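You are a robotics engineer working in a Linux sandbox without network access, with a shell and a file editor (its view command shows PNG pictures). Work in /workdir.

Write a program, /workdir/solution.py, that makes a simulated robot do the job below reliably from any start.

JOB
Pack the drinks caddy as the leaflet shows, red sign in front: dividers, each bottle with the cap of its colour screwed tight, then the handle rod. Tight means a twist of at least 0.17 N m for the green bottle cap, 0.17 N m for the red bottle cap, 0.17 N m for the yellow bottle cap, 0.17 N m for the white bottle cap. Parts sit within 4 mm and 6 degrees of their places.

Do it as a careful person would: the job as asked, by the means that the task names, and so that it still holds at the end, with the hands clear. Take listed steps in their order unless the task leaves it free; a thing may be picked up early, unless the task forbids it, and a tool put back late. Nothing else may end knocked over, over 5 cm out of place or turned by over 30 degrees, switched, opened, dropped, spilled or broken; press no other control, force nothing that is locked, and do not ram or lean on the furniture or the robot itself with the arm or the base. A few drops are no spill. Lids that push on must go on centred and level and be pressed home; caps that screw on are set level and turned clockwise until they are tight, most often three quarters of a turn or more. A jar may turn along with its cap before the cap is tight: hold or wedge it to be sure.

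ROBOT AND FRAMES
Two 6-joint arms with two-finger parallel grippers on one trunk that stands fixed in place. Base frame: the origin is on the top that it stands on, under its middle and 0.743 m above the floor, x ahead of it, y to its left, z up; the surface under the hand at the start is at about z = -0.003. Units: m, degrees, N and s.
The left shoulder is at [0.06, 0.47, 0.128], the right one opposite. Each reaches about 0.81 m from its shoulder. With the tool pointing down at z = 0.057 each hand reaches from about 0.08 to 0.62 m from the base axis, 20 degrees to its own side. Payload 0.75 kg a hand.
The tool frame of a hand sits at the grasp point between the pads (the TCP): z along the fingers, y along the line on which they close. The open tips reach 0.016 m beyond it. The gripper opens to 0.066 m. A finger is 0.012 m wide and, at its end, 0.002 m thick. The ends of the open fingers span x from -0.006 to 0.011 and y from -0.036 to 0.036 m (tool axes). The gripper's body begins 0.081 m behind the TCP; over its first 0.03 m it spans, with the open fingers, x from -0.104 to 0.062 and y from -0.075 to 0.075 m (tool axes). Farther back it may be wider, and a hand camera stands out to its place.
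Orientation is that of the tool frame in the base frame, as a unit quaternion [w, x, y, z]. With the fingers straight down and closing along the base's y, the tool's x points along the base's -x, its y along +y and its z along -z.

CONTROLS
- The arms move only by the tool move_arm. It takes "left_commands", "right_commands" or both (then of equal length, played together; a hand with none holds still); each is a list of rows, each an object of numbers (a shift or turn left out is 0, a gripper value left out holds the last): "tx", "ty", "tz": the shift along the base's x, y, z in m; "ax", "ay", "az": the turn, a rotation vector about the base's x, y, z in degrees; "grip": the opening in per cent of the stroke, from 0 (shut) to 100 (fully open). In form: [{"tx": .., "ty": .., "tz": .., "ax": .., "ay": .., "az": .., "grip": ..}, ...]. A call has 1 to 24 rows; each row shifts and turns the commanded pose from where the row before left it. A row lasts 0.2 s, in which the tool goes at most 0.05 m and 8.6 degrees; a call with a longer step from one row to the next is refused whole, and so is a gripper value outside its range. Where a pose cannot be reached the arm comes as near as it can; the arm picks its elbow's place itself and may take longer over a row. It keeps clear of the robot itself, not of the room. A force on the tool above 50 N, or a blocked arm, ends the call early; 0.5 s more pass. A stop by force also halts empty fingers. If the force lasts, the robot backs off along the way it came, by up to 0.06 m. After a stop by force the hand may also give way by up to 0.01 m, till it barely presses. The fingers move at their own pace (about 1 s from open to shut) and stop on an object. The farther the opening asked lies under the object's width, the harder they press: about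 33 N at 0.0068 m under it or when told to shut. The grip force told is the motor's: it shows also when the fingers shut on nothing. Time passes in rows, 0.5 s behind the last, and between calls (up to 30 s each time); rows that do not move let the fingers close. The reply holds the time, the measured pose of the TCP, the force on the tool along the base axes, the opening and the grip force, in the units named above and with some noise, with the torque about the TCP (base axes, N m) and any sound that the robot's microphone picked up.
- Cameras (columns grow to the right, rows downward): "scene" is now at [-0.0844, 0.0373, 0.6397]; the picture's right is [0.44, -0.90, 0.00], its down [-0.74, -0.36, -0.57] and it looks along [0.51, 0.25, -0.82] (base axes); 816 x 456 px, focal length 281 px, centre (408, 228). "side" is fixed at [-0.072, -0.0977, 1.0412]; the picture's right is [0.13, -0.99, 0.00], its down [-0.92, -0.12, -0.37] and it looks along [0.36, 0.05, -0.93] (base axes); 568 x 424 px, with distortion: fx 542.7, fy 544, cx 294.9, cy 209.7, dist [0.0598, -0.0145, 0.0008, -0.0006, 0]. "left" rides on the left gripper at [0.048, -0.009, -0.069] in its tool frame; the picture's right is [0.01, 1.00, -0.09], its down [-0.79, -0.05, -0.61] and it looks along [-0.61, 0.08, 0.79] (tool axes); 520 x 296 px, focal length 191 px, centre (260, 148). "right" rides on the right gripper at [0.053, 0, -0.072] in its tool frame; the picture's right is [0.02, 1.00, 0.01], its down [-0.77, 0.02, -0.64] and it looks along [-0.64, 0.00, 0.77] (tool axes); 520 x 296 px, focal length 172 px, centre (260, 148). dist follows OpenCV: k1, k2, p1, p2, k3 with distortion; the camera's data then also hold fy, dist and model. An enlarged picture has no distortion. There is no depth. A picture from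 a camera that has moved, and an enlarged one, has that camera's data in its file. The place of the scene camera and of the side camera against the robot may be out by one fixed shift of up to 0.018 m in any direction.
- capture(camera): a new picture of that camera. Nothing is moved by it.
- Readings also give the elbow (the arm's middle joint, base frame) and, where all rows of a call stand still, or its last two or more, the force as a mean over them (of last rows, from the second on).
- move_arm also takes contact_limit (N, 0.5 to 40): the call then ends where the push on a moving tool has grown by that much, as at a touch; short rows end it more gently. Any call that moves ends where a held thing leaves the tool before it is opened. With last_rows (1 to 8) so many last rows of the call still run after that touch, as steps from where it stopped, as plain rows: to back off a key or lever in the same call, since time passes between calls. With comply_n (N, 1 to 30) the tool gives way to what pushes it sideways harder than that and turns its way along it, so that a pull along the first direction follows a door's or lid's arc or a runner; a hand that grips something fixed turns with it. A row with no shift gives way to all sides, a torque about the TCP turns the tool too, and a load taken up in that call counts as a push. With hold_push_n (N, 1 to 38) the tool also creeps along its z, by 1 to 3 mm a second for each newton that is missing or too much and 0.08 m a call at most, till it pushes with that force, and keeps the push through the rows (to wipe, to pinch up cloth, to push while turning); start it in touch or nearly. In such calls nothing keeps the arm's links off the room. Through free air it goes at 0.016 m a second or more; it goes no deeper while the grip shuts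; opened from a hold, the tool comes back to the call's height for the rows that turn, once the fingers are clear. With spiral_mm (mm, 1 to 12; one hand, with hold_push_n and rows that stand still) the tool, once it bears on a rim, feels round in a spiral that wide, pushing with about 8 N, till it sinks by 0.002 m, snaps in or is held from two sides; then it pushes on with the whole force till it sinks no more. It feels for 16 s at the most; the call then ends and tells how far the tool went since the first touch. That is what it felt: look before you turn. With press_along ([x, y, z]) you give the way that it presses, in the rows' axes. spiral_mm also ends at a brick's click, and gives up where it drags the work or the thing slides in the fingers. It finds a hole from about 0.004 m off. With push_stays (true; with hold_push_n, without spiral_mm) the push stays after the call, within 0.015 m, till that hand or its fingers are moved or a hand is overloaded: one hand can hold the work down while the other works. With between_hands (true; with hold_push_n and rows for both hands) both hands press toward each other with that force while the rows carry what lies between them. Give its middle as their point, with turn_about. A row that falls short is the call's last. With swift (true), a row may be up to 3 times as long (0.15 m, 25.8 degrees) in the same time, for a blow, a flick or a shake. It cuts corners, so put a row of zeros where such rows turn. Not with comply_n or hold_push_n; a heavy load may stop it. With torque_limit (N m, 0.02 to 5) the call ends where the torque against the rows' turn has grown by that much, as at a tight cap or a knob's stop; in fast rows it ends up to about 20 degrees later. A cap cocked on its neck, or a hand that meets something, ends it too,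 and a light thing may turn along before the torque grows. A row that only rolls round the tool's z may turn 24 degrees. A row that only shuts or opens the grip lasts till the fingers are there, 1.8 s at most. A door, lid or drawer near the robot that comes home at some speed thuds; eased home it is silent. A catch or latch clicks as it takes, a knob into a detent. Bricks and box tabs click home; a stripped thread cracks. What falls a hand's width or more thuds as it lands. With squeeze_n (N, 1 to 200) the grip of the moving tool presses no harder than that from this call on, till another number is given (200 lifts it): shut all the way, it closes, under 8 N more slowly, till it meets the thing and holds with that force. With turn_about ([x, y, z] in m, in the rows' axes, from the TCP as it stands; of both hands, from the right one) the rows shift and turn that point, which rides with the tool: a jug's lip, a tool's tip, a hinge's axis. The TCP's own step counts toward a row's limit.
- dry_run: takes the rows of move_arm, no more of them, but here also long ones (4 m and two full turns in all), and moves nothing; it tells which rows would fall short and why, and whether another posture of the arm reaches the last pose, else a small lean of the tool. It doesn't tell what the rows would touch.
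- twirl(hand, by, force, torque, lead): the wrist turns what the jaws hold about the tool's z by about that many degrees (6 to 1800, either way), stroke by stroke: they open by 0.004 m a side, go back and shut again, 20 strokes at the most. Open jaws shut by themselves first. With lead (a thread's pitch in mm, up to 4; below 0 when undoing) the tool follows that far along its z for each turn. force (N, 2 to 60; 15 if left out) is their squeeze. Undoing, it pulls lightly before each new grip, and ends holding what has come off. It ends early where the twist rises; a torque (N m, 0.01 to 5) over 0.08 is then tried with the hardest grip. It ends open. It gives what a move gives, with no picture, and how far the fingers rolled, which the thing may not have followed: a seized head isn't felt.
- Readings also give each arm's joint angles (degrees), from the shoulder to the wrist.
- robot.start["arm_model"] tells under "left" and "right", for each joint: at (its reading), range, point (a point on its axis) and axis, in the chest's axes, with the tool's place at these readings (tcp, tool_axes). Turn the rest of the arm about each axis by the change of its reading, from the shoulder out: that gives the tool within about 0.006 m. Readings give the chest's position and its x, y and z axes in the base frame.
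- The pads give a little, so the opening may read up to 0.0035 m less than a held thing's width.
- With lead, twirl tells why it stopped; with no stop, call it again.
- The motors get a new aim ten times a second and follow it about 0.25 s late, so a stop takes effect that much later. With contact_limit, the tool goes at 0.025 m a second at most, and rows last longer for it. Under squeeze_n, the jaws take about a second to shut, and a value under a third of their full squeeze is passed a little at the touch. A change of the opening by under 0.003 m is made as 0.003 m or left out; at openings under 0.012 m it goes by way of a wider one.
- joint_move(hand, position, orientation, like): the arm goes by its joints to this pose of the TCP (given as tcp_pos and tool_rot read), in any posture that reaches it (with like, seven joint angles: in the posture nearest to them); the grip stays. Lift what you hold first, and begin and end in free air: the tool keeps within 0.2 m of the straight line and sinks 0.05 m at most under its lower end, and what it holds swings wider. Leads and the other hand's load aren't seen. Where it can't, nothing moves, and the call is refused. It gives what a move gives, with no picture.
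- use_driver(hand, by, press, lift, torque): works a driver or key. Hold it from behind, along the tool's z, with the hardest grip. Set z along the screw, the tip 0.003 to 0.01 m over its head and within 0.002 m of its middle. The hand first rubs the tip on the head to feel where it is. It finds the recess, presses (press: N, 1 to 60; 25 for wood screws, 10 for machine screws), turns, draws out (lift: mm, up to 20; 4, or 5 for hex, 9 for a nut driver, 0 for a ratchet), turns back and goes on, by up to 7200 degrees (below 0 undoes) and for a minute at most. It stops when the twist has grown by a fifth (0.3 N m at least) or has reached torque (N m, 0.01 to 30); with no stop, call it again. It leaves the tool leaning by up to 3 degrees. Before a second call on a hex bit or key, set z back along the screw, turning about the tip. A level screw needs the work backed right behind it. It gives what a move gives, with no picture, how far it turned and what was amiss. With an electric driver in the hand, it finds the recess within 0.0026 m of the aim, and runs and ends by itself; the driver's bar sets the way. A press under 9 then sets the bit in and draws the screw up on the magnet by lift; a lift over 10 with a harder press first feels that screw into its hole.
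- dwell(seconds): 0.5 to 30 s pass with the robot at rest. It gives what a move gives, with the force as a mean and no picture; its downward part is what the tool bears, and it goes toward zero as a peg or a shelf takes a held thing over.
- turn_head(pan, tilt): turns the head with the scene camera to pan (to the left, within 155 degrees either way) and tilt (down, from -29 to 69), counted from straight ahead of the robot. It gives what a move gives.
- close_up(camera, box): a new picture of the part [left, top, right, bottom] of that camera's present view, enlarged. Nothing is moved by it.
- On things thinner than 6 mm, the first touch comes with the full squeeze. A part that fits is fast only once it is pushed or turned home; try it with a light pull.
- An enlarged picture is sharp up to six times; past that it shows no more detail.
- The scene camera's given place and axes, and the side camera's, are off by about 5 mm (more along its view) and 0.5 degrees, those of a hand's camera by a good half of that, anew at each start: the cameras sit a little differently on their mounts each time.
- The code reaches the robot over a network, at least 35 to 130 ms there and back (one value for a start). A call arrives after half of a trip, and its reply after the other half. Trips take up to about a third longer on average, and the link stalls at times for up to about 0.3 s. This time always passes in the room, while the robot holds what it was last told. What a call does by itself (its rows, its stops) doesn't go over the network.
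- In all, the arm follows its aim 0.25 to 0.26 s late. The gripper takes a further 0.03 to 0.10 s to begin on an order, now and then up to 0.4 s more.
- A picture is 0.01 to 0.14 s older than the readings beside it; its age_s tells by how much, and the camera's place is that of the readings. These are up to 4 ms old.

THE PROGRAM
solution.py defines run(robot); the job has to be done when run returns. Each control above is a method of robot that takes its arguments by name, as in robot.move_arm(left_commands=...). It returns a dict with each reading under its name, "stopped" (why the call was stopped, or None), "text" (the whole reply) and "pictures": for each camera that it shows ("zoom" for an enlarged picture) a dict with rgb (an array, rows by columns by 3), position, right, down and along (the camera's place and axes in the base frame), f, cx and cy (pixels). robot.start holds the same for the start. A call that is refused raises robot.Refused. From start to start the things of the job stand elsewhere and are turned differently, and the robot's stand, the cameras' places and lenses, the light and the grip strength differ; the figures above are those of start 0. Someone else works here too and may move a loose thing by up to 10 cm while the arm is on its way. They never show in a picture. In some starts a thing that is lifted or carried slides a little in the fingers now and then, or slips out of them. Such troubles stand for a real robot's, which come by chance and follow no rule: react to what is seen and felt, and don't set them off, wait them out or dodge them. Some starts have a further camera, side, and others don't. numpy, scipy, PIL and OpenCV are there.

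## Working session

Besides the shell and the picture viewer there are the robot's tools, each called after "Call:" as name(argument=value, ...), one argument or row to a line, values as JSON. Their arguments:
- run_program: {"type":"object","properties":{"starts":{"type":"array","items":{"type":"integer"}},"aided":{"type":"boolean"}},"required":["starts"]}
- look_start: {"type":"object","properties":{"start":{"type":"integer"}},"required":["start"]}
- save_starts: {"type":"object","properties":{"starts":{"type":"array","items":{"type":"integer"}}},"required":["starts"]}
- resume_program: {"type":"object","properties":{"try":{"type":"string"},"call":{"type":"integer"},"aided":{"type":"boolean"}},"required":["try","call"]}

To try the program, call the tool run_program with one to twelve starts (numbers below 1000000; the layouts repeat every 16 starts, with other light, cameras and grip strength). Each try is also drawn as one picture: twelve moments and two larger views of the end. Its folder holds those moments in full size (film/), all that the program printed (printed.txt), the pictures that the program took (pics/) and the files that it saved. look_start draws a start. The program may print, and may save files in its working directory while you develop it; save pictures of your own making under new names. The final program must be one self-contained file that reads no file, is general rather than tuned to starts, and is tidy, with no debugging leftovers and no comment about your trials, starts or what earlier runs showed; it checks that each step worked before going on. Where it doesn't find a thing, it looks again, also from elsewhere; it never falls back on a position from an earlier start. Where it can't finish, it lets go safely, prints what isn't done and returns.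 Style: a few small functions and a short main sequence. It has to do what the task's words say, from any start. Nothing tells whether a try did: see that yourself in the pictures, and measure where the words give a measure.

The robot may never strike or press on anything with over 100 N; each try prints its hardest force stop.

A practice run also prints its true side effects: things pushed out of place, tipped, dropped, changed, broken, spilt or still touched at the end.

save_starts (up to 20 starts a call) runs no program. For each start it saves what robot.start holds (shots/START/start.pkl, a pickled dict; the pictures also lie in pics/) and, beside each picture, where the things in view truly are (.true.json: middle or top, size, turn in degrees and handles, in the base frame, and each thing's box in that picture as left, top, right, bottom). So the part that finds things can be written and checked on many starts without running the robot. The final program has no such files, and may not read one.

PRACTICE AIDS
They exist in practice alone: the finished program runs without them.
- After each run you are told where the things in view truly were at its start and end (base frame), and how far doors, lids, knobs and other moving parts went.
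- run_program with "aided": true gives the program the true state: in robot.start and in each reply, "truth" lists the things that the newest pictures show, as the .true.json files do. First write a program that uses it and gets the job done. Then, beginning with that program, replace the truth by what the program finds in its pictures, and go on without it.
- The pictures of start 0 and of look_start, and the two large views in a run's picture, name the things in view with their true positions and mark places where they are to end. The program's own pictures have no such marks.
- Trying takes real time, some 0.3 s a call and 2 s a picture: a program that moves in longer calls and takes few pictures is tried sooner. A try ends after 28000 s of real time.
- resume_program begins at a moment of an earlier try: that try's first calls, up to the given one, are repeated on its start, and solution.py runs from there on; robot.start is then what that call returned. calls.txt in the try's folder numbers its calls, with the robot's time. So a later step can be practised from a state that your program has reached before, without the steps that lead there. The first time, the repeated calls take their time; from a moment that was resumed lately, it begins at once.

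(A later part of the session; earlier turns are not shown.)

```bash
cd /workdir; ls; wc -l src/*; cat src/h_job.py
```

```text
__pycache__
dev
pics
runs
shots
solution.py
src
start0
w
  111 src/a_geometry.py
  194 src/b_shapes.py
  234 src/c_vision.py
  217 src/d_arm.py
  177 src/e_finding.py
   98 src/f_planning.py
  312 src/g_handling.py
  367 src/h_job.py
 1710 total
# ---------------------------------------------------------------- the job

CELLS = {"green": (-30.5, -26.3), "red": (30.5, -26.3), "yellow": (-30.5, 26.3), "white": (30.5, 26.3)}
FREE_SPOTS = ((0.3, -0.25), (0.06, 0.15))
OFFER = pose((0.29, 0.12, 0.16), rot(45, 0, 0))
CAP_WIDTH, CAP_LOOSE, CAP_HOME = 35.0, 115.5, 109.0
SNUG, TIGHT, UNWEDGE = 0.14, 0.32, 11
STUCK = [pose((0, 0, z * MM)) for z in range(9, 30, 5)]


def in_caddy(rig, point, yaw=0):
    return Placed(rig.caddy.at(point, rot(0, 0, yaw)), rig.caddy)


def above(place, height, yaw=0):
    return Placed(nudged(place.seat, (0, 0, height), (0, 0, yaw)), place.carrier)


def cell(rig, bottle, yaw=0):
    return in_caddy(rig, (*CELLS[bottle.name.split()[0]], FLOOR), yaw)


def prepare(rig):
    for arm in rig.arms:
        rig.calibrate(arm)
        arm.move(raised(arm.T, 0.04))
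        park(rig, arm)
    rig.aim_head(8, 56)
    survey(rig, [rig.caddy])
    gauge(rig)
    with suppress(Trouble):
        survey(rig, rig.parts.values())
    rig.back = max(part.T[0, 3] for part in rig.known()) + 0.05


def astray(caddy, distance, angle):
    shift, turn = gap(caddy.T, CADDY_SPOT)
    return bool(caddy.carrier) or norm(shift[:2]) > distance * MM or norm(turn) > angle


def turn_to_front(rig, caddy):
    """Stand the caddy where both arms reach it, with its sign to the robot. With bottles in it, it is slid."""
    if not astray(caddy, 10, 3):
        return
    spot, height = Placed(raised(CADDY_SPOT, rig.table)), 40 * (len(rig.packed()) < 4)
    grasps = [(grasp(caddy, (x, 0, HOLE_Z - 11), azimuth, 0), 0) for x in (-POST_X, POST_X) for azimuth in (-90, 90)]
    arms = sorted((arm for arm in rig.arms if arm.load in (None, caddy)), key=lambda arm: -choose(rig, [arm], caddy, grasps, [spot], 23)[0])
    arm, _ = pick(rig, arms, caddy, grasps, [spot], 9)
    for axes in ((0, 0, 1), (1, 1, 1)):
        arm.reach(nudged(arm.T, gap(caddy.T, raised(spot.T, height * MM))[0] * axes), 0.012)
    arm.move(holding(arm, spot, height))
    advance(rig, arm, spot, 15, -6)
    release(arm, wider=26)
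    caddy.T = spot.T
    park(rig, arm)
    find_caddy(rig)
    face_sign(rig.view(caddy.bounds(60)), caddy)
    if astray(caddy, 15, 5):
        raise Trouble("the caddy does not face the front")


def hand_over(rig, divider, grasps, places):
    """The left hand takes a fallen divider between its slot and one end, and holds its top edge out to the right hand."""
    giver, end, slot = rig.left, divider.shape.corners[:, 0].max(), 39 if divider.shape is LONG else 17
    holds = [(grasp(divider, (e * (end + 3) / 2, 0, slot), azimuth, tilt) @ pose((0, 0, -4 * MM)), 0)
             for e in (-1, 1) for azimuth in (-90, 90) for tilt in (-90, 90)]
    _, offer = pick(rig, [giver], divider, holds, [Placed(OFFER @ pose(R=rot(0, 0, yaw))) for yaw in (0, 180)], end - 3, 6)
    lift(rig, giver)
    travel(rig, giver, holding(giver, offer))
    look(rig, giver, rig.caddy, 80, witness=True)
    side = np.sign(divider.local(giver.T[:3, 3])[0])
    pick(rig, [rig.right], divider, [(hold, bonus) for hold, bonus in grasps
                                     if side * apply(hold, PINCH)[0] < -0.015 and side * hold[0, 2] > -0.3], places, 5, 13)
    giver.load, rig.right.origin = None, free_spots(rig)[0]
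    release(giver, wider=4)
    park(rig, giver)


def insert_divider(rig, divider):
    """The long divider only just fits between the posts: it comes in at an angle and is turned there."""
    long = divider.shape is LONG
    places = [in_caddy(rig, (0, 0, FLOOR + 24 * long), yaw + 90 * (not long)) for yaw in (0, 180)]
    grasps = [(grasp(divider, (x, 0, DIVIDER_TOP - 9), azimuth, tilt), -(0.003 if long else 0.01) * abs(x) - 0.002 * abs(tilt))
              for x in (-30, -24, -18, -13, 13, 18, 24, 30) for azimuth in (0, 180) for tilt in range(-36, 37, 4)]
    if divider.fallen() and (held_width(rig, divider) > 20 if divider.carrier else choose(rig, rig.arms, divider, grasps, places, 19)[0] < 0.2):
        hand_over(rig, divider, grasps, places)
    arm, place = pick(rig, rig.arms, divider, grasps, places, 5)
    lift(rig, arm)
    mouth = above(place, RIB_TOP * divider.scale * MM - place.seat[2, 3])
    turns = {e: [holding(arm, above(mouth, 0, yaw * e), 40) for yaw in (45, 30, 15)] for e in (-1, 1)}
    side = max(turns, key=lambda e: min(*clearances(rig, turns[e][0], 5, divider), *(50 * arm.slack(T) for T in turns[e])))
    bring(rig, arm, above(mouth, 0, 45 * side * long), 44)
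    for yaw, short in ((30, 38), (21, 32), (12, 26), (3, 21)) if long else ():
        advance(rig, arm, above(mouth, 0, yaw * side), short)
    enter(rig, arm, mouth, asides=(0, 0, 0.7, -0.7, 0, 1.3, -1.3, 0))
    if seat(rig, arm, place, 10, (4, 6, 8) if long else (4, 36, 40)) > 8:
        divider.aliases = STUCK
    divider.height = place.seat[2, 3] = FLOOR * divider.scale * MM
    divider.T = place.T
    if any(offset(rig, arm, divider, place) > (4, 4, 5)):
        raise Trouble(f"the {divider.name} is not down in its slots")


def free_spots(rig, posture=np.eye(4)):
    return [Placed(pose((*spot, rig.table), rot(0, 0, yaw)) @ posture) for spot in FREE_SPOTS for yaw in range(0, 360, 30)]


def put_aside(rig, bottle, grasps, spots, widths):
    arm, spot = pick(rig, rig.arms[::-1], bottle, grasps, spots, widths)
    lift(rig, arm)
    set_down(rig, arm, spot)
    bottle.T = spot.T


def stand_up(rig, bottle):
    """Stand a fallen bottle up. If its neck points the wrong way for that, it is first laid down neck outward."""
    grasps = [(grasp(bottle, (0, 0, 68), azimuth, side * tilt), 0)
              for azimuth in range(0, 360, 90) for side in (-1, 1) for tilt in range(45, 121, 6)]
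    if not bottle.carrier and choose(rig, rig.arms, bottle, grasps, free_spots(rig), STROKE - 4)[0] < 0.3:
        corners = bottle.bounds()
        lying = nudged(bottle.T, -np.r_[corners.mean(0)[:2], corners[:, 2].min()])
        outward = [spot for spot in free_spots(rig, lying) if spot.T[1, 2] * np.sign(spot.T[1, 3]) > 0.7]
        put_aside(rig, bottle, grasps, outward, BOTTLE_WIDTHS)
    put_aside(rig, bottle, grasps, free_spots(rig), BOTTLE_WIDTHS)


def insert_bottle(rig, bottle):
    """A bottle is taken by its neck, clear of the collar. If the wrist cannot turn it to fit its cell, it is stood aside first."""
    places = [cell(rig, bottle, yaw) for yaw in (0, 180)]
    grasps = [(grasp(bottle, (0, 0, 122 + 0.07 * abs(tilt)), azimuth, tilt), -0.004 * abs(tilt))
              for azimuth in range(0, 360, 15) for tilt in (-45, -30, -15, 0, 15, 30)]
    if bottle.fallen() or held_width(rig, bottle) > NECK_WIDTH + 6:
        stand_up(rig, bottle)
    if not bottle.carrier and choose(rig, [rig.right], bottle, grasps, places, 40)[0] < 0.5:
        put_aside(rig, bottle, grasps, free_spots(rig), NECK_WIDTH)
    arm, place = pick(rig, rig.arms[::-1], bottle, grasps, places, NECK_WIDTH)
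    recheck(rig, BOTTLE)
    lift(rig, arm)
    mouth = above(place, DIVIDER_TOP * bottle.scale * MM)
    bring(rig, arm, mouth, 30)
    enter(rig, arm, mouth)
    seat(rig, arm, place, 8)
    if any(offset(rig, arm, bottle, place) > (8, 6, 20)):
        raise Trouble(f"the {bottle.name} is not down in its cell")


def set_on(rig, cap):
    bottle = rig.parts[cap.name.replace("cap", "bottle")]
    places = [Placed(bottle.at((0, 0, CAP_LOOSE), rot(0, 0, yaw)), bottle) for yaw in range(0, 360, 15)]
    grasps = [(grasp(cap, (0, 0, 13), azimuth, tilt), -0.006 * abs(tilt))
              for azimuth in range(0, 360, 30) for tilt in (-30, -15, 0, 15, 30)]
    arm, place = pick(rig, rig.arms, cap, grasps, places, CAP_WIDTH)
    lift(rig, arm)
    bring(rig, arm, place, 44)
    enter(rig, arm, above(place, (NECK_TOP - CAP_LOOSE) * cap.scale * MM), 4.5)
    seat(rig, arm, place, 8, (4, 4, 5))
    if any(offset(rig, arm, cap, place) > (6, 7, 90)):
        raise Trouble(f"the {cap.name} does not sit on its bottle")


def twist_grasps(bottle):
    """Grasps of a bottle by its cap, in the middle of the turn that the caddy's post leaves to the hand."""
    azimuth = -30 * np.sign(bottle.seat[0, 3] * bottle.seat[1, 3]) - heading(bottle.seat)
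    return [(grasp(bottle, (0, 0, CAP_HOME + 16), azimuth + half, 0) @ pose((1.5 * MM, 0, 0)), 0) for half in (0, 180)]


def stroke(arm, cap, twists):
    """Turn a cap clockwise by 40 degrees at most, noting the twists, and let go. Returns whether it is tight.

    A twist that lasts once the fingers are open comes from something that the hand has met.
    Under a tight cap the bottle has wedged itself in its cell, and is turned back.
    """
    turned, tight, opening = 0, False, CAP_WIDTH * cap.scale + 7
    clasp(arm, cap, CAP_WIDTH)
    while turned < 40 and not tight:
        step = min(2.5 if max(twists[-4:]) > SNUG or max(twists[-16:]) > 1.5 * SNUG else 10, 40 - turned)
        twists.append(arm.roll(step))
        turned += step
        tight = twists[-1] > TIGHT - 0.03 and np.mean([arm.roll(0) for _ in range(3)]) > TIGHT
    arm.grip(opening)
    if tight and arm.roll(0) < TIGHT / 2:
        clasp(arm, cap, CAP_WIDTH)
        if arm.roll(-UNWEDGE) > -SNUG:
            return True
        turned -= UNWEDGE
        arm.grip(opening)
    arm.roll(-turned)
    return False


@contextmanager
def braced(rig):
    """The left hand holds the caddy by a post. It comes in level, with its wrist bent up, to leave room above."""
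    arm, caddy = rig.left, rig.caddy
    hold = grasp(caddy, (-POST_X - 2.5, 0, 92), 0, -80)
    gate = raised(along(caddy.T @ hold, -0.09), 0.04)
    for other in rig.arms:
        park(rig, other)
    try:
        arm.swing(gate, -55)
        reach_round(rig, [arm], caddy, [(hold, 0)], [caddy], 48)
        clasp(arm, caddy, 31)
        arm.bracing = True
        yield
    finally:
        arm.bracing = False
        release(arm)
        arm.reach(gate)
        arm.swing(lookout(rig, arm), 80)
        park(rig, arm)


def screw_tight(rig, cap):
    """Stroke by stroke, the hand is kept upright and eased over the middle of the cell."""
    arm, bottle, twists = rig.right, cap.carrier, [0]
    with braced(rig):
        _, hold, _ = reach_round(rig, [arm], bottle, twist_grasps(bottle), [bottle], CAP_WIDTH * cap.scale + 9)
        to_middle = gap(bottle.T, cell(rig, bottle).T)[0] * (1, 1, 0)
        arm.roll(-20)
        for n in range(32):
            arm.settle(nudged(bottle.T @ hold, capped(to_middle, 0.4 * n * MM), (0, 0, 20)), 1.5)
            if stroke(arm, cap, twists):
                break
            cap.stand(max(cap.height - 0.33 * MM, CAP_HOME * cap.scale * MM))
        else:
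            raise Trouble(f"the {cap.name} does not get tight")
        release(arm, wider=12)
        bottle.T, cap.seat[:2, 3] = nudged(bottle.T, to_middle), 0
        behold(rig, arm, bottle, 35)


def straighten(rig, bottle):
    """Lift a bottle just off the floor to the middle of its cell. If it lands aside, the next aim makes up for that."""
    arm, place, aim = rig.right, cell(rig, bottle, 180 * round(heading(bottle.seat) / 180)), np.zeros(2)
    for n, tolerance in enumerate((2, 2.2, 2.5, 2.8, 3.2)):
        if all(offset(rig, arm, bottle, place) < (tolerance, 6, 1.5 * tolerance)):
            return
        aim += capped(0.5 * (place.seat - bottle.seat)[:2, 3], 1.5 * MM * bool(n))
        pick(rig, [arm], bottle, twist_grasps(bottle), [bottle], CAP_WIDTH, 12)
        try:
            align(rig, arm, Placed(nudged(place.seat, (*aim, (arm.origin.seat - place.seat)[2, 3] + 3 * MM)), rig.caddy))
        finally:
            release(arm, rig.caddy, 12)
    raise Trouble(f"the {bottle.name} stands askew")


def rod_grasps(rod, x):
    return [(grasp(rod, (x, 0, 1), 0, tilt), -0.01 * abs(tilt + 10)) for tilt in range(-30, 21, 10)]


def ring_mouth(rig, x):
    return in_caddy(rig, (x - 4.5 - ROD_END, 0, HOLE_Z))


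def hang_in_ring(rig, rod):
    """Feed the rod through the left ring till it balances there."""
    mouth, place, grasps = ring_mouth(rig, -POST_X), in_caddy(rig, (-POST_X, 0, HOLE_Z)), rod_grasps(rod, -24)
    if not rod.carrier:
        roll = np.degrees(np.arcsin(rod.T[2, 1]))
        rod.T = max((rod.T @ pose(R=rot(-roll, 0, 0) @ rot(0, 0, yaw)) for yaw in (0, 180)),
                    key=lambda T: sum(ease(rig, rig.left, T @ hold, 28, rod) for hold, _ in grasps))
    arm, _ = pick(rig, [rig.left], rod, grasps, [place], 14)
    lift(rig, arm)
    bring(rig, arm, mouth, 40)
    try:
        enter(rig, arm, mouth)
        if not all(goes_in(rig, arm, place, short) for short in (62, 42, 21, 0)):
            raise Trouble("the rod sticks in its ring")
    except Trouble:
        withdraw(arm, mouth, 30)
        raise
    release(arm, rig.caddy, 24)


def thread_rod(rig, rod, place):
    """Take the hanging rod between the posts, and feed it through the other ring. Returns the arm."""
    mouth = above(ring_mouth(rig, POST_X), -MM)
    arm, _ = pick(rig, rig.arms, rod, rod_grasps(rod, 33), [place], 14)
    try:
        advance(rig, arm, mouth, 28)
        enter(rig, arm, mouth)
        align(rig, arm, place)
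    finally:
        release(arm, rig.caddy, 24)
    return arm


def push_rod(rig, rod, place):
    """Push the rod along its rings with shut fingers, by the end that stands out more. Returns the arm."""
    arm = rig.left if rod.seat[0, 3] < 0 else rig.right
    way, facing = arm.side * place.T[:3, 0], pose(R=rot(0, 0, 90 - 90 * arm.side))
    _, hold, _ = reach_round(rig, [arm], rod, [(facing @ hold, bonus) for hold, bonus in rod_grasps(rod, -ROD_END - 14)], [place], 0)
    for past in (2, 6.3 + 0.3 * rig.retries):
        behold(rig, arm, rig.caddy, 30, witness=True)
        arm.feed(nudged(place.T @ hold, past * MM * way), way, 3, 14)
    arm.feed(place.T @ hold, -way, 8, 20)
    release(arm, wider=36)
    return arm


def insert_rod(rig, rod):
    if rod.carrier is not rig.caddy:
        hang_in_ring(rig, rod)
    place, in_both_rings = in_caddy(rig, (0, 0, HOLE_Z - 1)), rod.seat[0, 3] > -18 * rod.scale * MM
    arm = push_rod(rig, rod, place) if in_both_rings else thread_rod(rig, rod, place)
    if offset(rig, arm, rod, place)[0] > 2.5:
        raise Trouble("the rod is not centred")


STEPS = [(turn_to_front, "caddy"), (insert_divider, "long divider"), (insert_divider, "short divider"),
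         *((step, f"{colour} {kind}") for step, kind in ((insert_bottle, "bottle"), (set_on, "cap"),
                                                         (screw_tight, "cap"), (straighten, "bottle")) for colour in CELLS),
         (insert_rod, "rod")]


def recover(rig):
    """Draw the hands back, with what they still hold, and find the caddy again."""
    for arm in rig.arms:
        if arm.load and arm.opening < 1:
            arm.load.known = False
            release(arm)
        if arm.load:
            arm.reach(raised(arm.T, 0.02))
        elif not arm.wide_open():
            release(arm, wider=6)
            park(rig, arm)
    if rig.caddy.known and not rig.caddy.carrier:
        find_caddy(rig)


def attempt(rig, step, part, tries=8):
    rig.behind = CELLS.get(part.name.split()[0], (0, 0))[1] > 0 and step is not screw_tight
    for rig.retries in range(tries):
        try:
            if rig.retries:
                recover(rig)
            survey(rig, [rig.caddy, part])
            if astray(rig.caddy, 25, 10) and rig.rod.carrier is not rig.caddy:
                turn_to_front(rig, rig.caddy)
            return step(rig, part)
        except (Trouble, rig.robot.Refused) as trouble:
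            print(f"Trouble: {trouble}.")
    raise Trouble(f"giving up on the {part.name}")


def clear_hands(rig):
    """Put back what is still held, and take both hands aside."""
    for arm in rig.arms:
        with suppress(Trouble, rig.robot.Refused):
            if arm.load:
                set_down(rig, arm, arm.origin)
            elif not arm.wide_open():
                release(arm, wider=6)
            park(rig, arm)


def run(robot):
    rig, steps = Rig(robot), list(STEPS)
    try:
        prepare(rig)
        while steps:
            step, name = steps[0]
            attempt(rig, step, rig.parts[name])
            del steps[0]
    except (Trouble, robot.Refused) as trouble:
        print(f"Stopped: {trouble}. Not done:", ", ".join(f"{step.__name__.replace('_', ' ')} ({name})" for step, name in steps))
    clear_hands(rig)
```

```bash
cd /workdir; cat src/g_handling.py; cat src/d_arm.py
```

```text
# ---------------------------------------------------------------- handling

CADDY_SPOT = pose((0.185, -0.04, 0), rot(0, 0, -90))
BOTTLE_WIDTHS, NECK_WIDTH = (40, 50), 26
SEATED = [2, 2, 1.2, 0.3, 0.3, 3]
SLIDING, ROCKING = [2, 2, 0, 0, 0, 1.2], [2, 2, 0.7, 0.6, 0.6, 1.2]


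def play(load):
    """Standard deviations of a load's pose in the fingers. A divider lies flat on the pads; a bottle in its cell stays upright."""
    if load.shape is CAP:
        return [1.5, 0.5, 1.5, 0.3, 0.4, 1]
    if load.shape not in (LONG, SHORT) or abs(load.seat[1, 1]) < 0.5:
        return [1, 0.5, 1, 0.2, 0.2, 1] if load.height else [1.5, 0.5, 1.5, 1.5, 3, 1]
    turn = np.degrees(np.cross(load.seat[:3, 1], (0, np.sign(load.seat[1, 1]), 0)))
    load.seat = pose(PINCH, rot(turn)) @ pose(-PINCH) @ load.seat
    return [1.5, 0.3, 1.5, 0.3, 3, 0.3]


def look(rig, arm, target, margin=25, witness=False):
    """Correct the poses of an arm, its load and a target by its camera, and by the other arm's as a witness.

    A witness that has stood still also tells how the caddy has moved. Returns the share of each part's edges seen.
    """
    arms = [other for other in rig.arms if witness and other is not arm and other.wide_open()] + [arm]
    points = np.vstack([part.bounds(margin) for part in rig.known() if target.rides(part) or part is arm.load])
    views, known = [rig.view(points, a) for a in arms], rig.known()
    scene, held = ([part for part in known if part.rides(arm) == flag] for flag in (False, True))
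    if target.rides(rig.caddy) and target in scene and margin < 50:
        scene = [part for part in scene if part.rides(rig.caddy)]
    free = {a: a.doubt() for a in arms}
    for a, view in zip(arms, views):
        if free[a][0] < 1 and witness and rig.caddy in scene:
            free[rig.caddy] = ROCKING if rig.rod.carrier else SLIDING
            match(rig.caddy, free[rig.caddy], [view], scene, known, (0, 2, 5, 12))
        else:
            free[a] = np.maximum(free[a], 0.35)
            match(a, free[a], [view], scene, known, (0, 2, 4) if free[a][0] < 2 else (1, 1.5, 2.2, 3, 4))
        a.seen = a.read
    if held:
        free[arm.load] = play(arm.load)
        match(arm.load, free[arm.load], views, held, known, (0, 1, 2, 4))
        resolve(views, arm.load, known)
    if target in scene and target is not rig.caddy:
        free[target] = freedom(target, 3, 2, 7 if target.fallen() else 20 if target.shape is BOTTLE else 3)
        if target.carrier and target.height:
            free[target] = SEATED
            target.stand(target.height)
        match(target, free[target], views, [part for part in scene if part.rides(target)], known, (1, 2))
        resolve(views, target, known)
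    shares = fit(views, scene + held, free, known, (2, 1.3, 1))
    return {**shares, target: 0} if not target.carrier and wrong_colour(rig, views[-1], target) else shares


def forget(rig, part, disproved):
    """A part that is loose has to be found anew."""
    if not any(other.carrier for other in rig.known() if other.rides(part)):
        part.known = False
        part.disproved += [part.T[:3, 3]] * bool(disproved)


def behold(rig, arm, part, margin, witness=False):
    """Look at a part. If the pictures do not show what is expected, nothing is learnt from them."""
    before = {thing: thing.T for thing in [*rig.arms, *rig.known()]}
    shares = look(rig, arm, part, margin, witness)
    overall = max(shares["all"], (shares["all"] + shares[part]) / 2)
    due = 1.2 if part.shape is ROD and not part.carrier else 0.65
    if min(overall / 0.85, shares[part] / due, shares[arm.load or part] / 0.5) < rig.clarity * 0.97 ** min(rig.retries, 4):
        for thing, T in before.items():
            thing.T = T
        if not arm.load:
            forget(rig, part, shares[part] < 0.2)
        raise Trouble(f"the {part.name} is not as expected")


def lookout(rig, arm):
    """A pose at the side from which an arm's camera watches the caddy. The posts hide its back row from the front."""
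    at = np.array([0.32 if rig.behind else 0.05, 0.285 * arm.side, 0.23])
    x, y, _ = (rig.caddy.T if rig.caddy.known else CADDY_SPOT)[:3, 3] - at
    return pose(at, rot(0, 0, np.degrees(np.arctan2(y, x))) @ rot(0, -15, 0) @ DOWN)


def park(rig, arm):
    """Take an arm to its lookout, and open its fingers wide if they are empty."""
    if arm.bracing:
        return
    if norm(gap(arm.T, lookout(rig, arm))[0]) > 0.04:
        travel(rig, arm, lookout(rig, arm))
    if not arm.wide_open() and not arm.load:
        arm.grip(STROKE)


def gauge(rig):
    """The head cannot tell size from distance: scale the parts about it till the fingertips look their true size.

    Then shift it and them to where the arms' readings put them.
    """
    eye, ratios = rig.head.T[:3, 3], []
    for arm in rig.arms:
        rig.clarity = min(rig.clarity, look(rig, arm, rig.caddy, 120)[rig.caddy] + 0.02)
        tips = Body("fingertips", fingertip_shape(STROKE), arm.T)
        view = rig.view(tips.bounds(15))
        view.hands = []
        share = match(tips, [4, 4, 4, 0.2, 0.2, 0.2], [view], [tips], (), (1, 2))
        if share > 0.35:
            ratios.append(norm(tips.T[:3, 3] - eye) / norm(arm.T[:3, 3] - eye))
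    ratio = np.clip(np.mean(ratios or 1), 0.96, 1.04)
    for thing in [*rig.arms, *rig.known()]:
        thing.T = nudged(thing.T, (ratio - 1) * (thing.T[:3, 3] - eye))
    for part in rig.known():
        part.scale *= ratio
    drift = np.mean([arm.error[0] for arm in rig.arms], axis=0)
    for thing in [rig.head, *rig.arms, *rig.known()]:
        thing.T = nudged(thing.T, -drift)
    rig.table = rig.caddy.T[2, 3]


def survey(rig, needed):
    """Find the parts whose places are not known: by the head camera, and then by each hand's from above."""
    for least in (0.5, 0.38):
        if len(rig.known()) < len(rig.parts):
            for arm in rig.arms:
                park(rig, arm)
            for points in (IN_SIGHT, CLOSE_BY)[:1 + bool(rig.retries)]:
                find_missing(rig, rig.view(points), least)
        for arm, x, y, yaw in ((rig.right, 0.36, -0.19, 55), (rig.left, 0.28, 0.3, -85)):
            if not all(part.known for part in needed) and rig.caddy.known and not arm.load:
                travel(rig, arm, pose((x, y, 0.26), rot(0, 0, yaw) @ DOWN))
                look(rig, arm, rig.caddy, 400)
                view = rig.view(grid((0.12, 0.55), (y + 0.05, y - 0.25 * arm.side), (0, 0.12)), arm)
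                find_missing(rig, view, least - 0.05)
                park(rig, arm)
        if all(part.known for part in needed):
            return
        for part in needed:
            part.disproved.clear()
    raise Trouble("cannot find: " + ", ".join(part.name for part in needed if not part.known))


def reach_round(rig, arms, part, grasps, goals, opening):
    """Bring open fingers round a part, so that it can go to one of the goals. Returns arm, grasp and goal."""
    for back, margin in [(0.07, 80)] + 3 * [(0.03, 35)]:
        merit, arm, hold, goal = choose(rig, arms, part, grasps, goals, opening - 4)
        if merit < 0:
            forget(rig, part, rig.retries)
            raise Trouble(f"there is no way to take the {part.name}")
        arms = [arm]
        if part.carrier not in rig.arms:
            park(rig, rig.left if arm is rig.right else rig.right)
        if abs(arm.opening - opening) > 3:
            arm.grip(opening)
        travel(rig, arm, along(part.T @ hold, -back))
        behold(rig, arm, part, margin, witness=bool(part.carrier))
        if norm(np.r_[arm.miss(along(part.T @ hold, -0.03))]) < 13:
            break
    if arm.feed(part.T @ hold, (part.T @ hold)[:3, 2], 6, 11):
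        arm.settle(part.T @ hold, 1.7)
    if norm(arm.miss(part.T @ hold)[0]) > 6:
        arm.failures.append(part.T @ hold)
        raise Trouble(f"the fingers do not get round the {part.name}")
    return arm, hold, goal


def clasp(arm, part, widths):
    """Shut the fingers, and check that they stop at one of the part's widths. From a bottle's collar they move up to its neck."""
    arm.grip(0)
    if widths == NECK_WIDTH and 2.5 < arm.opening - NECK_WIDTH * part.scale < 10:
        higher, part.T = raised(arm.T, 3.5 * MM), raised(part.T, 3.5 * MM)
        arm.grip(arm.opening + 8)
        arm.settle(higher, 0.8)
        arm.grip(0)
    if not any(max(width - 4, 1) < arm.opening < width + 2.5 for width in np.ravel(widths) * part.scale):
        arm.failures.append(arm.T)
        raise Trouble(f"the fingers missed the {part.name}")


def pick(rig, arms, part, grasps, goals, widths, spare=18):
    """Take hold of a part, unless it is held. Returns the arm and the goal that suits its grasp."""
    if part.carrier in arms:
        arm = part.carrier
        return arm, max(goals, key=lambda goal: min(ease(rig, arm, holding(arm, goal), arm.opening, part), 0.3)
                        - 0.001 * norm(gap(part.T, goal.T)[1]))
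    arm, hold, goal = reach_round(rig, arms, part, grasps, goals, min(np.max(widths) * part.scale + spare, STROKE))
    clasp(arm, part, widths)
    arm.load, arm.origin = part, Placed(part.seat, part.carrier)
    part.ride(arm)
    part.seat[1, 3] -= apply(part.seat @ hold, PINCH)[1]
    return arm, goal


def held_width(rig, part):
    return part.carrier.opening if part.carrier in rig.arms else 0


def lift(rig, arm):
    """Raise the load clear of what it stood on or in."""
    inside = arm.load.distance(rig.caddy) < 10
    height = rig.table + (0.11 if inside else 0.05) - arm.load.bounds()[:, 2].min()
    if height > 0:
        arm.reach(raised(arm.T, height), 0.012)


def release(arm, carrier=None, wider=10):
    """Let go of the load and draw the fingers back."""
    if arm.load:
        arm.load.ride(carrier)
    arm.load = None
    arm.grip(arm.opening + wider)
    arm.reach(along(arm.T, -0.045), 0.012)


def holding(arm, place, short=0):
    """The tool pose that holds the load at a place, or so many mm short of it."""
    return place.T @ pose(-short * MM * arm.load.shape.way) @ inv(arm.load.seat)


def set_down(rig, arm, place):
    travel(rig, arm, raised(holding(arm, place), 0.025))
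    arm.feed(raised(holding(arm, place), -0.02))
    release(arm, place.carrier)


def bring(rig, arm, place, short):
    """Carry the load to so many mm short of a place. Where that is narrow, it goes in by eye from the roomiest side."""
    def room(aside):
        T = nudged(holding(arm, place, short), aside)
        return min(*clearances(rig, T, arm.opening, arm.load), 26, 100 * arm.slack(T))

    distances = np.arange(10) * 0.01
    way = min(prism(circle(1, 16), 2, 0, 0.6), key=lambda way: sum(1 / max(room(d * way), 0.5) for d in distances))
    far = max(distances, key=lambda d: room(d * way) - 40 * d)
    travel(rig, arm, nudged(holding(arm, place, short), far * way))
    for distance in np.linspace(far, 0, int(np.ceil(far / 0.035)) + 1)[1:]:
        behold(rig, arm, rig.caddy, 10, witness=True)
        arm.feed(nudged(holding(arm, place, short), distance * way), -unit(way), 8, 15)


def shortfall(arm, place):
    """How far the load still has to go along its way to a place (mm), and that way."""
    way = place.T[:3, :3] @ arm.load.shape.way
    return arm.miss(holding(arm, place))[0] @ way, way


def advance(rig, arm, place, *stages):
    """Feed the load by eye to each of some distances short of a place (mm). False if something blocks it."""
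    target = next((part for part in reversed(rig.known()) if place.rides(part)), rig.caddy)
    for short in stages:
        distance, way = shortfall(arm, place)
        if distance > short + 2 or short == stages[-1]:
            behold(rig, arm, target, 10, witness=True)
            if arm.opening < 1:
                raise Trouble(f"the {arm.load.name} has slipped out")
            if not arm.feed(holding(arm, place, short), way, limit=4 if way[2] < -0.5 else 14):
                return False
    return True


def goes_in(rig, arm, place, *stages):
    """Advance, and see whether the load has got there or has pushed the caddy along."""
    free = advance(rig, arm, place, *stages)
    behold(rig, arm, rig.caddy, 10, witness=True)
    return shortfall(arm, place)[0] < stages[-1] + 4 * free


def withdraw(arm, place, short):
    arm.feed(holding(arm, place, short), -shortfall(arm, place)[1], 8, 20)


def enter(rig, arm, mouth, depth=9, asides=(0, 0, 0, 0)):
    """Feed the load so deep into a mouth. Where it meets the rim, draw it back and try again a little aside (mm)."""
    for aside in asides:
        if goes_in(rig, arm, Placed(pose((0, aside * MM, 0)), mouth), 15, 5, -depth):
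            return
        withdraw(arm, mouth, 20)
    raise Trouble(f"the {arm.load.name} does not go in")


def seat(rig, arm, place, wider, drops=(5, 5, 8)):
    """Feed the load the rest of the way to its place, and let go. Returns how far it had to drop.

    Where it binds, draw it back a little and try again.
    """
    part = arm.load
    for drop in drops:
        arm.feed(holding(arm, place, 0.5), step=6, limit=6)
        behold(rig, arm, place.carrier, 10, witness=True)
        distance, _ = shortfall(arm, place)
        if distance < drop:
            release(arm, place.carrier, wider)
            part.aliases = ()
            part.stand(place.seat[2, 3])
            return distance
        withdraw(arm, place, distance + 4)
    raise Trouble(f"the {part.name} is stuck")


def align(rig, arm, place):
    """Hold the load at a place, as exactly as the cameras can tell."""
    for _ in range(4):
        arm.settle(holding(arm, place), 0.6)
        behold(rig, arm, rig.caddy, 10, witness=True)
        if norm(arm.miss(holding(arm, place))[0][:2]) < 1.4:
            break


def offset(rig, arm, part, place):
    """How far a part is seen to be from a place: sideways and upward in mm, and turned in degrees."""
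    behold(rig, arm, part, 30, witness=True)
    shift = gap(place.T, part.T)[0] / MM
    return np.array([norm(shift[:2]), shift[2], abs(wrap(heading(part.T) - heading(place.T), 180))])


# ---------------------------------------------------------------- the robot

DOWN = np.diag([-1.0, 1.0, -1.0])
STILL = (0, 0, 0)
STROKE = 66.0
PINCH = np.array([3.5, 0, 9]) * MM
UPPER_ARM, FOREARM, HAND = 0.306, 0.3, 0.2
HAND_CORNERS = np.vstack([grid((-33, 24), (-75, 0, 75), (-81,)), (62, 0, -65), (-108, 0, -111)]) * MM
BASE_REACH = (0.1, 0.08, 0.03)


class Arm(Placed):
    """One arm. Its pose is the true one: the reading plus the error that the cameras last showed."""

    def __init__(self, rig, name):
        self.rig, self.name, self.side, self.carrier = rig, name, 1 if name == "left" else -1, None
        self.shoulder = np.add(rig.state["arm_model"][name]["point"][1], rig.state["chest position"])
        self.error, self.seen, self.drag, self.failures = np.zeros((2, 3)), None, [1.5] * 3, []
        self.load, self.origin, self.bracing = None, None, False
        self.update()
        self.camera = Placed(inv(self.read) @ camera_pose(rig.state["pictures"][name]), self)

    def reading(self, name):
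        return np.array(self.rig.state[f"{self.name}_{name}"])

    def update(self):
        position, quaternion, width = map(self.reading, ("tcp_pos", "tool_rot", "grip_width"))
        self.read = pose(position, Rotation.from_quat(np.roll(quaternion, -1)).as_matrix())
        self.seat, self.opening = nudged(self.read, *self.error), width / MM

    @Placed.T.setter
    def T(self, T):
        self.seat, self.error = T, np.array(gap(self.read, T))

    def hinge(self, rider):
        return self.T @ pose(PINCH)

    def hand(self):
        return Body(self.name, hand_shape(round(self.opening)), carrier=self)

    def wide_open(self):
        return self.opening > STROKE - 3

    def doubt(self):
        """Standard deviations of its pose (mm, degrees): they grow with the way since the last look."""
        if self.seen is None:
            return np.array([8, 8, 8, 3, 3, 4.5])
        shift, turn = gap(self.seen, self.read)
        way = 20 * norm(shift) + 0.04 * norm(turn)
        return np.array([1, 1, 1, 0.33, 0.33, 0.33]) * (min(1 + way, 4) if way > 0.04 or not self.wide_open() else 0.1)

    def pivot(self):
        """The frame that is steered: at the tip of the load, or else the tool's."""
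        return pose(apply(inv(self.T), self.load.world(self.load.shape.tip))) if self.load else np.eye(4)

    def expected(self, T):
        """The reading at a true pose. The present error counts less the farther off that is."""
        return nudged(T, *-self.error * max(0, 1 - norm(T[:3, 3] - self.T[:3, 3]) / 0.3))

    def joints(self, T):
        """Stretch (0 to 1), then forearm roll, wrist pitch and wrist roll in degrees, for a tool pose."""
        T = self.expected(T)
        wrist = T[:3, 3] - HAND * T[:3, 2] - self.shoulder
        reach = norm(wrist)
        across = unit([-wrist[1], wrist[0], 0])
        bend = np.arccos(np.clip((FOREARM ** 2 + reach ** 2 - UPPER_ARM ** 2) / (2 * FOREARM * reach), -1, 1))
        forearm, z = rot(np.degrees(bend) * across) @ unit(wrist), T[:3, 2]
        bent = z * np.copysign(1, self.reading("joint angles")[5])
        x = np.cross(unit(np.cross(forearm, bent)), z)
        angles = (np.arctan2(bent @ across, bent @ np.cross(across, forearm)), np.arccos(forearm @ z),
                  np.arctan2(np.cross(x, T[:3, 0]) @ z, x @ T[:3, 0]))
        return reach / (UPPER_ARM + FOREARM), *np.degrees(angles)

    def slack(self, T):
        """How far a pose is inside the arm's range: below 0 out of reach, 1 or more at ease."""
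        stretch, twist, pitch, roll = self.joints(T)
        T = self.expected(T)
        x, y, _ = along(T, -HAND)[:3, 3]
        from_base = (apply(T, HAND_CORNERS) - self.shoulder) * (1, -self.side, 1) - BASE_REACH
        return min((0.985 - stretch) / 0.06, (stretch - 0.25) / 0.1, (100 - abs(twist)) / 40,
                   (120 - pitch) / 10, (pitch - 15) / 20, (168 - abs(roll)) / 20,
                   (np.hypot(x, max(y * self.side, 0)) - 0.065) / 0.045, from_base.max(1).min() / 0.025)

    def line(self, start, goal, step):
        """Poses along a straight line. They turn about the vertical, the way round that the wrist allows."""
        roll = self.joints(goal)[3] - self.joints(start)[3] if norm(gap(start, goal)[1]) > 20 else 0
        start, goal = start @ self.pivot(), goal @ self.pivot()
        *_, z, w = Rotation.from_matrix((goal @ inv(start))[:3, :3]).as_quat()
        yaw = wrap(2 * np.degrees(np.arctan2(z, w)) + roll) - roll
        shift, tilt = gap(start, nudged(goal, turn=(0, 0, -yaw)))
        n = int(max(norm(shift) / step, (norm(tilt) + abs(yaw)) / 8)) + 1
        return [nudged(nudged(start, t * shift, t * tilt), turn=(0, 0, t * yaw)) @ inv(self.pivot())
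                for t in np.arange(n + 1) / n]

    def send(self, rows):
        """Play rows of (shift, turn) or (shift, turn, opening in mm)."""
        rows = [dict(zip(("tx", "ty", "tz", "ax", "ay", "az", "grip"),
                         map(float, [*row[0], *row[1], *(min(100, 100 * g / STROKE) for g in row[2:])])))
                for row in rows]
        for k in range(0, len(rows), 24):
            self.rig.call("move_arm", **{f"{self.name}_commands": rows[k:k + 24]})

    def move(self, goal, step=0.03):
        poses = [nudged(T, *-self.error) for T in self.line(self.T, goal, step)]
        self.send([gap(a, b) for a, b in zip(poses, poses[1:])])

    def reach(self, goal, step=0.03):
        """Move, and make up for it if the soft joints fall well short."""
        self.move(goal, step)
        if norm(self.miss(goal)[0]) > 8:
            self.move(goal, 0.01)

    def swing(self, goal, pitch):
        """Go by the joints, to the posture whose wrist is bent by about that much."""
        T = nudged(goal, *-self.error)
        self.rig.call("joint_move", hand=self.name, position=T[:3, 3].tolist(),
                      orientation=np.roll(Rotation.from_matrix(T[:3, :3]).as_quat(), 1).tolist(),
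                      like=[*self.reading("joint angles")[:4].tolist(), 0, pitch, 0])
        self.seen = None

    def miss(self, goal):
        """The shift in mm and the turn that the pivot still has to make to a goal."""
        shift, turn = gap(self.T @ self.pivot(), goal @ self.pivot())
        return shift / MM, turn

    def shift(self, shift, turn):
        """Shift the pivot by so many mm, and turn the tool about it."""
        self.move(nudged(self.T @ self.pivot(), shift * MM, capped(turn, 12)) @ inv(self.pivot()), 0.005)

    def settle(self, goal, within):
        """Creep to within so many mm and degrees of a pose. The joints stick and slip, so that widens with each step."""
        farthest = norm(self.miss(goal)[0]) + 4
        for n in range(16):
            shift, turn = self.miss(goal)
            if max(norm(shift * (1, 1, 0.6)), norm(turn)) < within + 0.08 * n or norm(shift) > farthest:
                break
            self.shift(capped(0.6 * shift, 3), 0.6 * turn)

    def feed(self, goal, way=(0, 0, -1), step=4.0, limit=4.0):
        """Go to a goal along a way in short steps that mend the sideways error. False if something blocks it."""
        if self.slack(goal) < -0.08 * min(1 + self.rig.retries, 5):
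            raise Trouble(f"the {self.name} arm does not reach that far")
        way, aheads = np.array(way), []
        while len(aheads) < 7 or aheads[-7] - aheads[-1] > 1.5:
            shift, turn = self.miss(goal)
            ahead = shift @ way
            aheads.append(ahead)
            if ahead < 1 and norm(turn) < 3:
                break
            self.shift(capped(0.8 * (shift - ahead * way), 6) + min(step, ahead + 1.5) * (ahead >= 1) * way, 0.8 * turn)
            push = -self.reading("ft_force") @ way
            if push > max(np.median(self.drag[-15:]), 1) + limit:
                return False
            if way[2] < -0.5 and ahead - self.miss(goal)[0] @ way > step / 2:
                self.drag.append(push)
        return aheads[-1] < 1

    def roll(self, angle):
        """Turn the wrist clockwise. Returns the twist against that, in N m."""
        rows, z = int(abs(angle) / 21) + 1, self.read[:3, 2]
        self.send([(STILL, angle / rows * z)] * rows)
        return -z @ self.reading("moment")

    def grip(self, opening):
        self.send([(STILL, STILL, opening)])


class Rig:
    """The robot: its last readings, its two arms and its cameras."""

    def __init__(self, robot):
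        self.robot, self.state = robot, dict(robot.start)
        self.left, self.right = self.arms = [Arm(self, name) for name in ("left", "right")]
        self.head = Placed(camera_pose(self.state["pictures"]["scene"]))
        self.parts = {name: Body(name, shape) for kind, shape in KINDS.items() for name in TINTS if name.endswith(kind)}
        self.caddy, self.rod, self.clarity, self.table = self.parts["caddy"], self.parts["rod"], 0.62, 0.0
        self.back, self.behind, self.retries = ZONE[0][1], False, 0

    def known(self):
        return [part for part in self.parts.values() if part.known]

    def packed(self):
        return [part for part in self.known() if part.rides(self.caddy)]

    def call(self, control, **arguments):
        reply = getattr(self.robot, control)(**arguments)
        self.state.update({key: value for key, value in reply.items() if key != "pictures"})
        for arm in self.arms:
            arm.update()
        if reply["stopped"]:
            raise Trouble(reply["stopped"])
        return reply

    def aim_head(self, pan, tilt):
        self.call("turn_head", pan=pan, tilt=tilt)
        self.head.T = camera_pose(self.call("capture", camera="scene")["pictures"]["scene"])

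    def view(self, points, arm=None):
        """A picture from an arm's camera or from the head, enlarged to the given points."""
        name, camera = (arm.name, arm.camera) if arm else ("scene", self.head)
        whole = View(self.state["pictures"][name], camera)
        uv = np.clip(whole.project(points), 0, whole.size)
        half = np.clip(max(np.ptp(uv, axis=0) / whole.size) / 2, 1 / 12, 1 / 2) * whole.size
        middle = np.clip((uv.min(0) + uv.max(0)) / 2, half, whole.size - half)
        box = [int(v) for v in (*(middle - half), *(middle + half))]
        picture = self.call("close_up", camera=name, box=box)["pictures"]["zoom"]
        return View(picture, camera, [a.hand() for a in self.arms])

    def calibrate(self, arm):
        """Find where the hand camera truly sits, from the open fingertips in its picture."""
        tips = Body("fingertips", fingertip_shape(arm.opening), carrier=arm)
        view = self.view(tips.bounds(8), arm)
        view.hands, sd = [], [4, 4, 4, 0.05, 0.05, 0.05]
        search(arm.camera, sd, [view], [tips])
        return fit([view], [tips], {arm.camera: sd})[tips]
```

```bash
cd /workdir; cat dev/t55.py; cat dev/t50.py; cat dev/s.sh; cat dev/build.sh; cat dev/cp.sh; ls runs | tail -30; grep -n "HOLE_Z\|ROD" src/b_shapes.py
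```

```text
exec(open('/workdir/dev/lib.py').read())
import builtins; P=builtins.print
for dd in sorted(glob.glob('/workdir/runs/04[68]_start*')):
    if dd[-2:] not in sys.argv[1:]: continue
    out=[]
    for f in sorted(glob.glob(dd+'/k*.pkl')):
        d=pickle.load(open(f,'rb'))
        s=pickle.loads(zlib.decompress(base64.b64decode(d['after'])))
        if s['arms'][0][3]!='rod': continue
        rig=restore(None,d['after']); a=rig.left; r=inv(rig.caddy.T)@rig.rod.T; p=r[:3,3]*1000/rig.rod.scale
        if p[0]<-115: continue
        F=a.reading('ft_force'); M=a.reading('moment')
        out.append(f"  x{p[0]:.0f} y{p[1]:.1f} z{p[2]:.1f} pitch{np.degrees(r[2,0]):.1f} yaw{np.degrees(r[1,0]):.1f} F{F[0]:.0f},{F[1]:.0f},{F[2]:.1f} cad y{rig.caddy.T[1,3]*1000:.0f} tilt{np.degrees(rig.caddy.T[2,0]):.1f} seatz{(a.seat[2,3]-rig.rod.T[2,3])*1000:.1f} err{a.error[0][2]*1000:.1f}")
    P(dd[-2:]); P('\n'.join(out[1:14]))
import glob,re,numpy as np
for d in sorted(glob.glob('/workdir/runs/048_start*')):
    L=open(d+'/log.txt').read().split('CHECKPOINT 19')
    if len(L)<2: continue
    L=L[1].splitlines()
    s=None; rows=[]; second=False; moved=0
    for l in L:
        m=re.match(r'choose rod .* at \[\s*([-\d.]+)',l)
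        if m:
            x=float(m[1]); second=x>0; s=x/33 if second else -x/24
        if 'MOVED caddy' in l: moved+=1
        m=re.search(r'est \[([^]]*)\]',l)
        if m and s:
            v=np.array(m[1].split(),float)
            if second: rows.append(f'{v[0]/s:.0f}:{v[1]:.1f},{v[2]/s:.1f}'+'!'*moved+('D' if 'DONE' in l else ''))
            elif moved: rows.append(f'({v[0]/s:.0f}:{v[2]/s:.1f}'+'!'*moved+')')
            moved=0
    print(d[-2:],' '.join(rows[:14]))
#!/bin/bash
# s.sh RUN : troubles and calls per step
for d in /workdir/runs/$1_start*; do echo -n "== ${d##*_}: "; grep -nE "^(Trouble|Stopped|Trace|CHECKPOINT|SLOW)|SOUND" $d/log.txt | cut -c1-75 | sed -E 's/CHECKPOINT ([0-9]+) ([0-9]+).*/[\1]\2/; s/Trouble: (the )?//' | tr '\n' ' '; echo; done
#!/bin/bash
# build.sh [experiment [checkpoint file]]
cd /workdir
if [ -z "$1" ]; then cat src/*.py > solution.py; else cat src/*.py dev/hook.py dev/$1.py > solution.py; fi
if [ -n "$2" ]; then echo "CP = '$(cat $2)'" >> solution.py; echo "FROM = ${3:-$(basename $2 .txt | cut -c4-)}" >> solution.py; fi
python3 -m py_compile solution.py
#!/bin/bash
# cp.sh RUN kNNN FROM TO
cd /workdir; python3 -c "
import pickle;open('w/cp_99.txt','w').write(pickle.load(open('runs/$1/$2.pkl','rb'))['after'])"
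dev/build.sh e10 w/cp_99.txt $3; echo "TO = $4" >> solution.py
042_start46
042_start47
043_start43
044_start43
045_start46
046_start48
046_start49
046_start50
046_start51
046_start52
046_start53
046_start54
046_start55
046_start56
046_start57
046_start58
046_start59
047_start55
048_start60
048_start61
048_start62
048_start63
048_start64
048_start65
048_start66
048_start67
048_start68
048_start69
048_start70
048_start71
89:FLOOR, RIB_TOP, WALL_TOP, POST_X, HOLE_Z, CADDY_TOP = 8.0, 53.4, 55.2, 65.0, 179.0, 195.7
90:DIVIDER_TOP, NECK_TOP, ROD_END = 66.0, 124.0, 83.5
101:                   prism(circle(CADDY_TOP - HOLE_Z) + (0, HOLE_Z), 0, *end)]
102:        marks.append(prism(circle(7.6, 24) + (0, HOLE_Z), 0, *end))
150:ROD = Shape([np.vstack([prism(circle(7, 24), 0, 4 - ROD_END, ROD_END - 4),
151:                        prism(circle(5.2, 24), 0, -ROD_END, ROD_END)])],
152:            way=(1, 0, 0), tip=(ROD_END, 0, 0), aliases=[pose((x * MM, 0, 0)) for x in range(-27, 28, 3) if x])
168:        return self.shape is not ROD and self.T[2, 2] < 0.9
```

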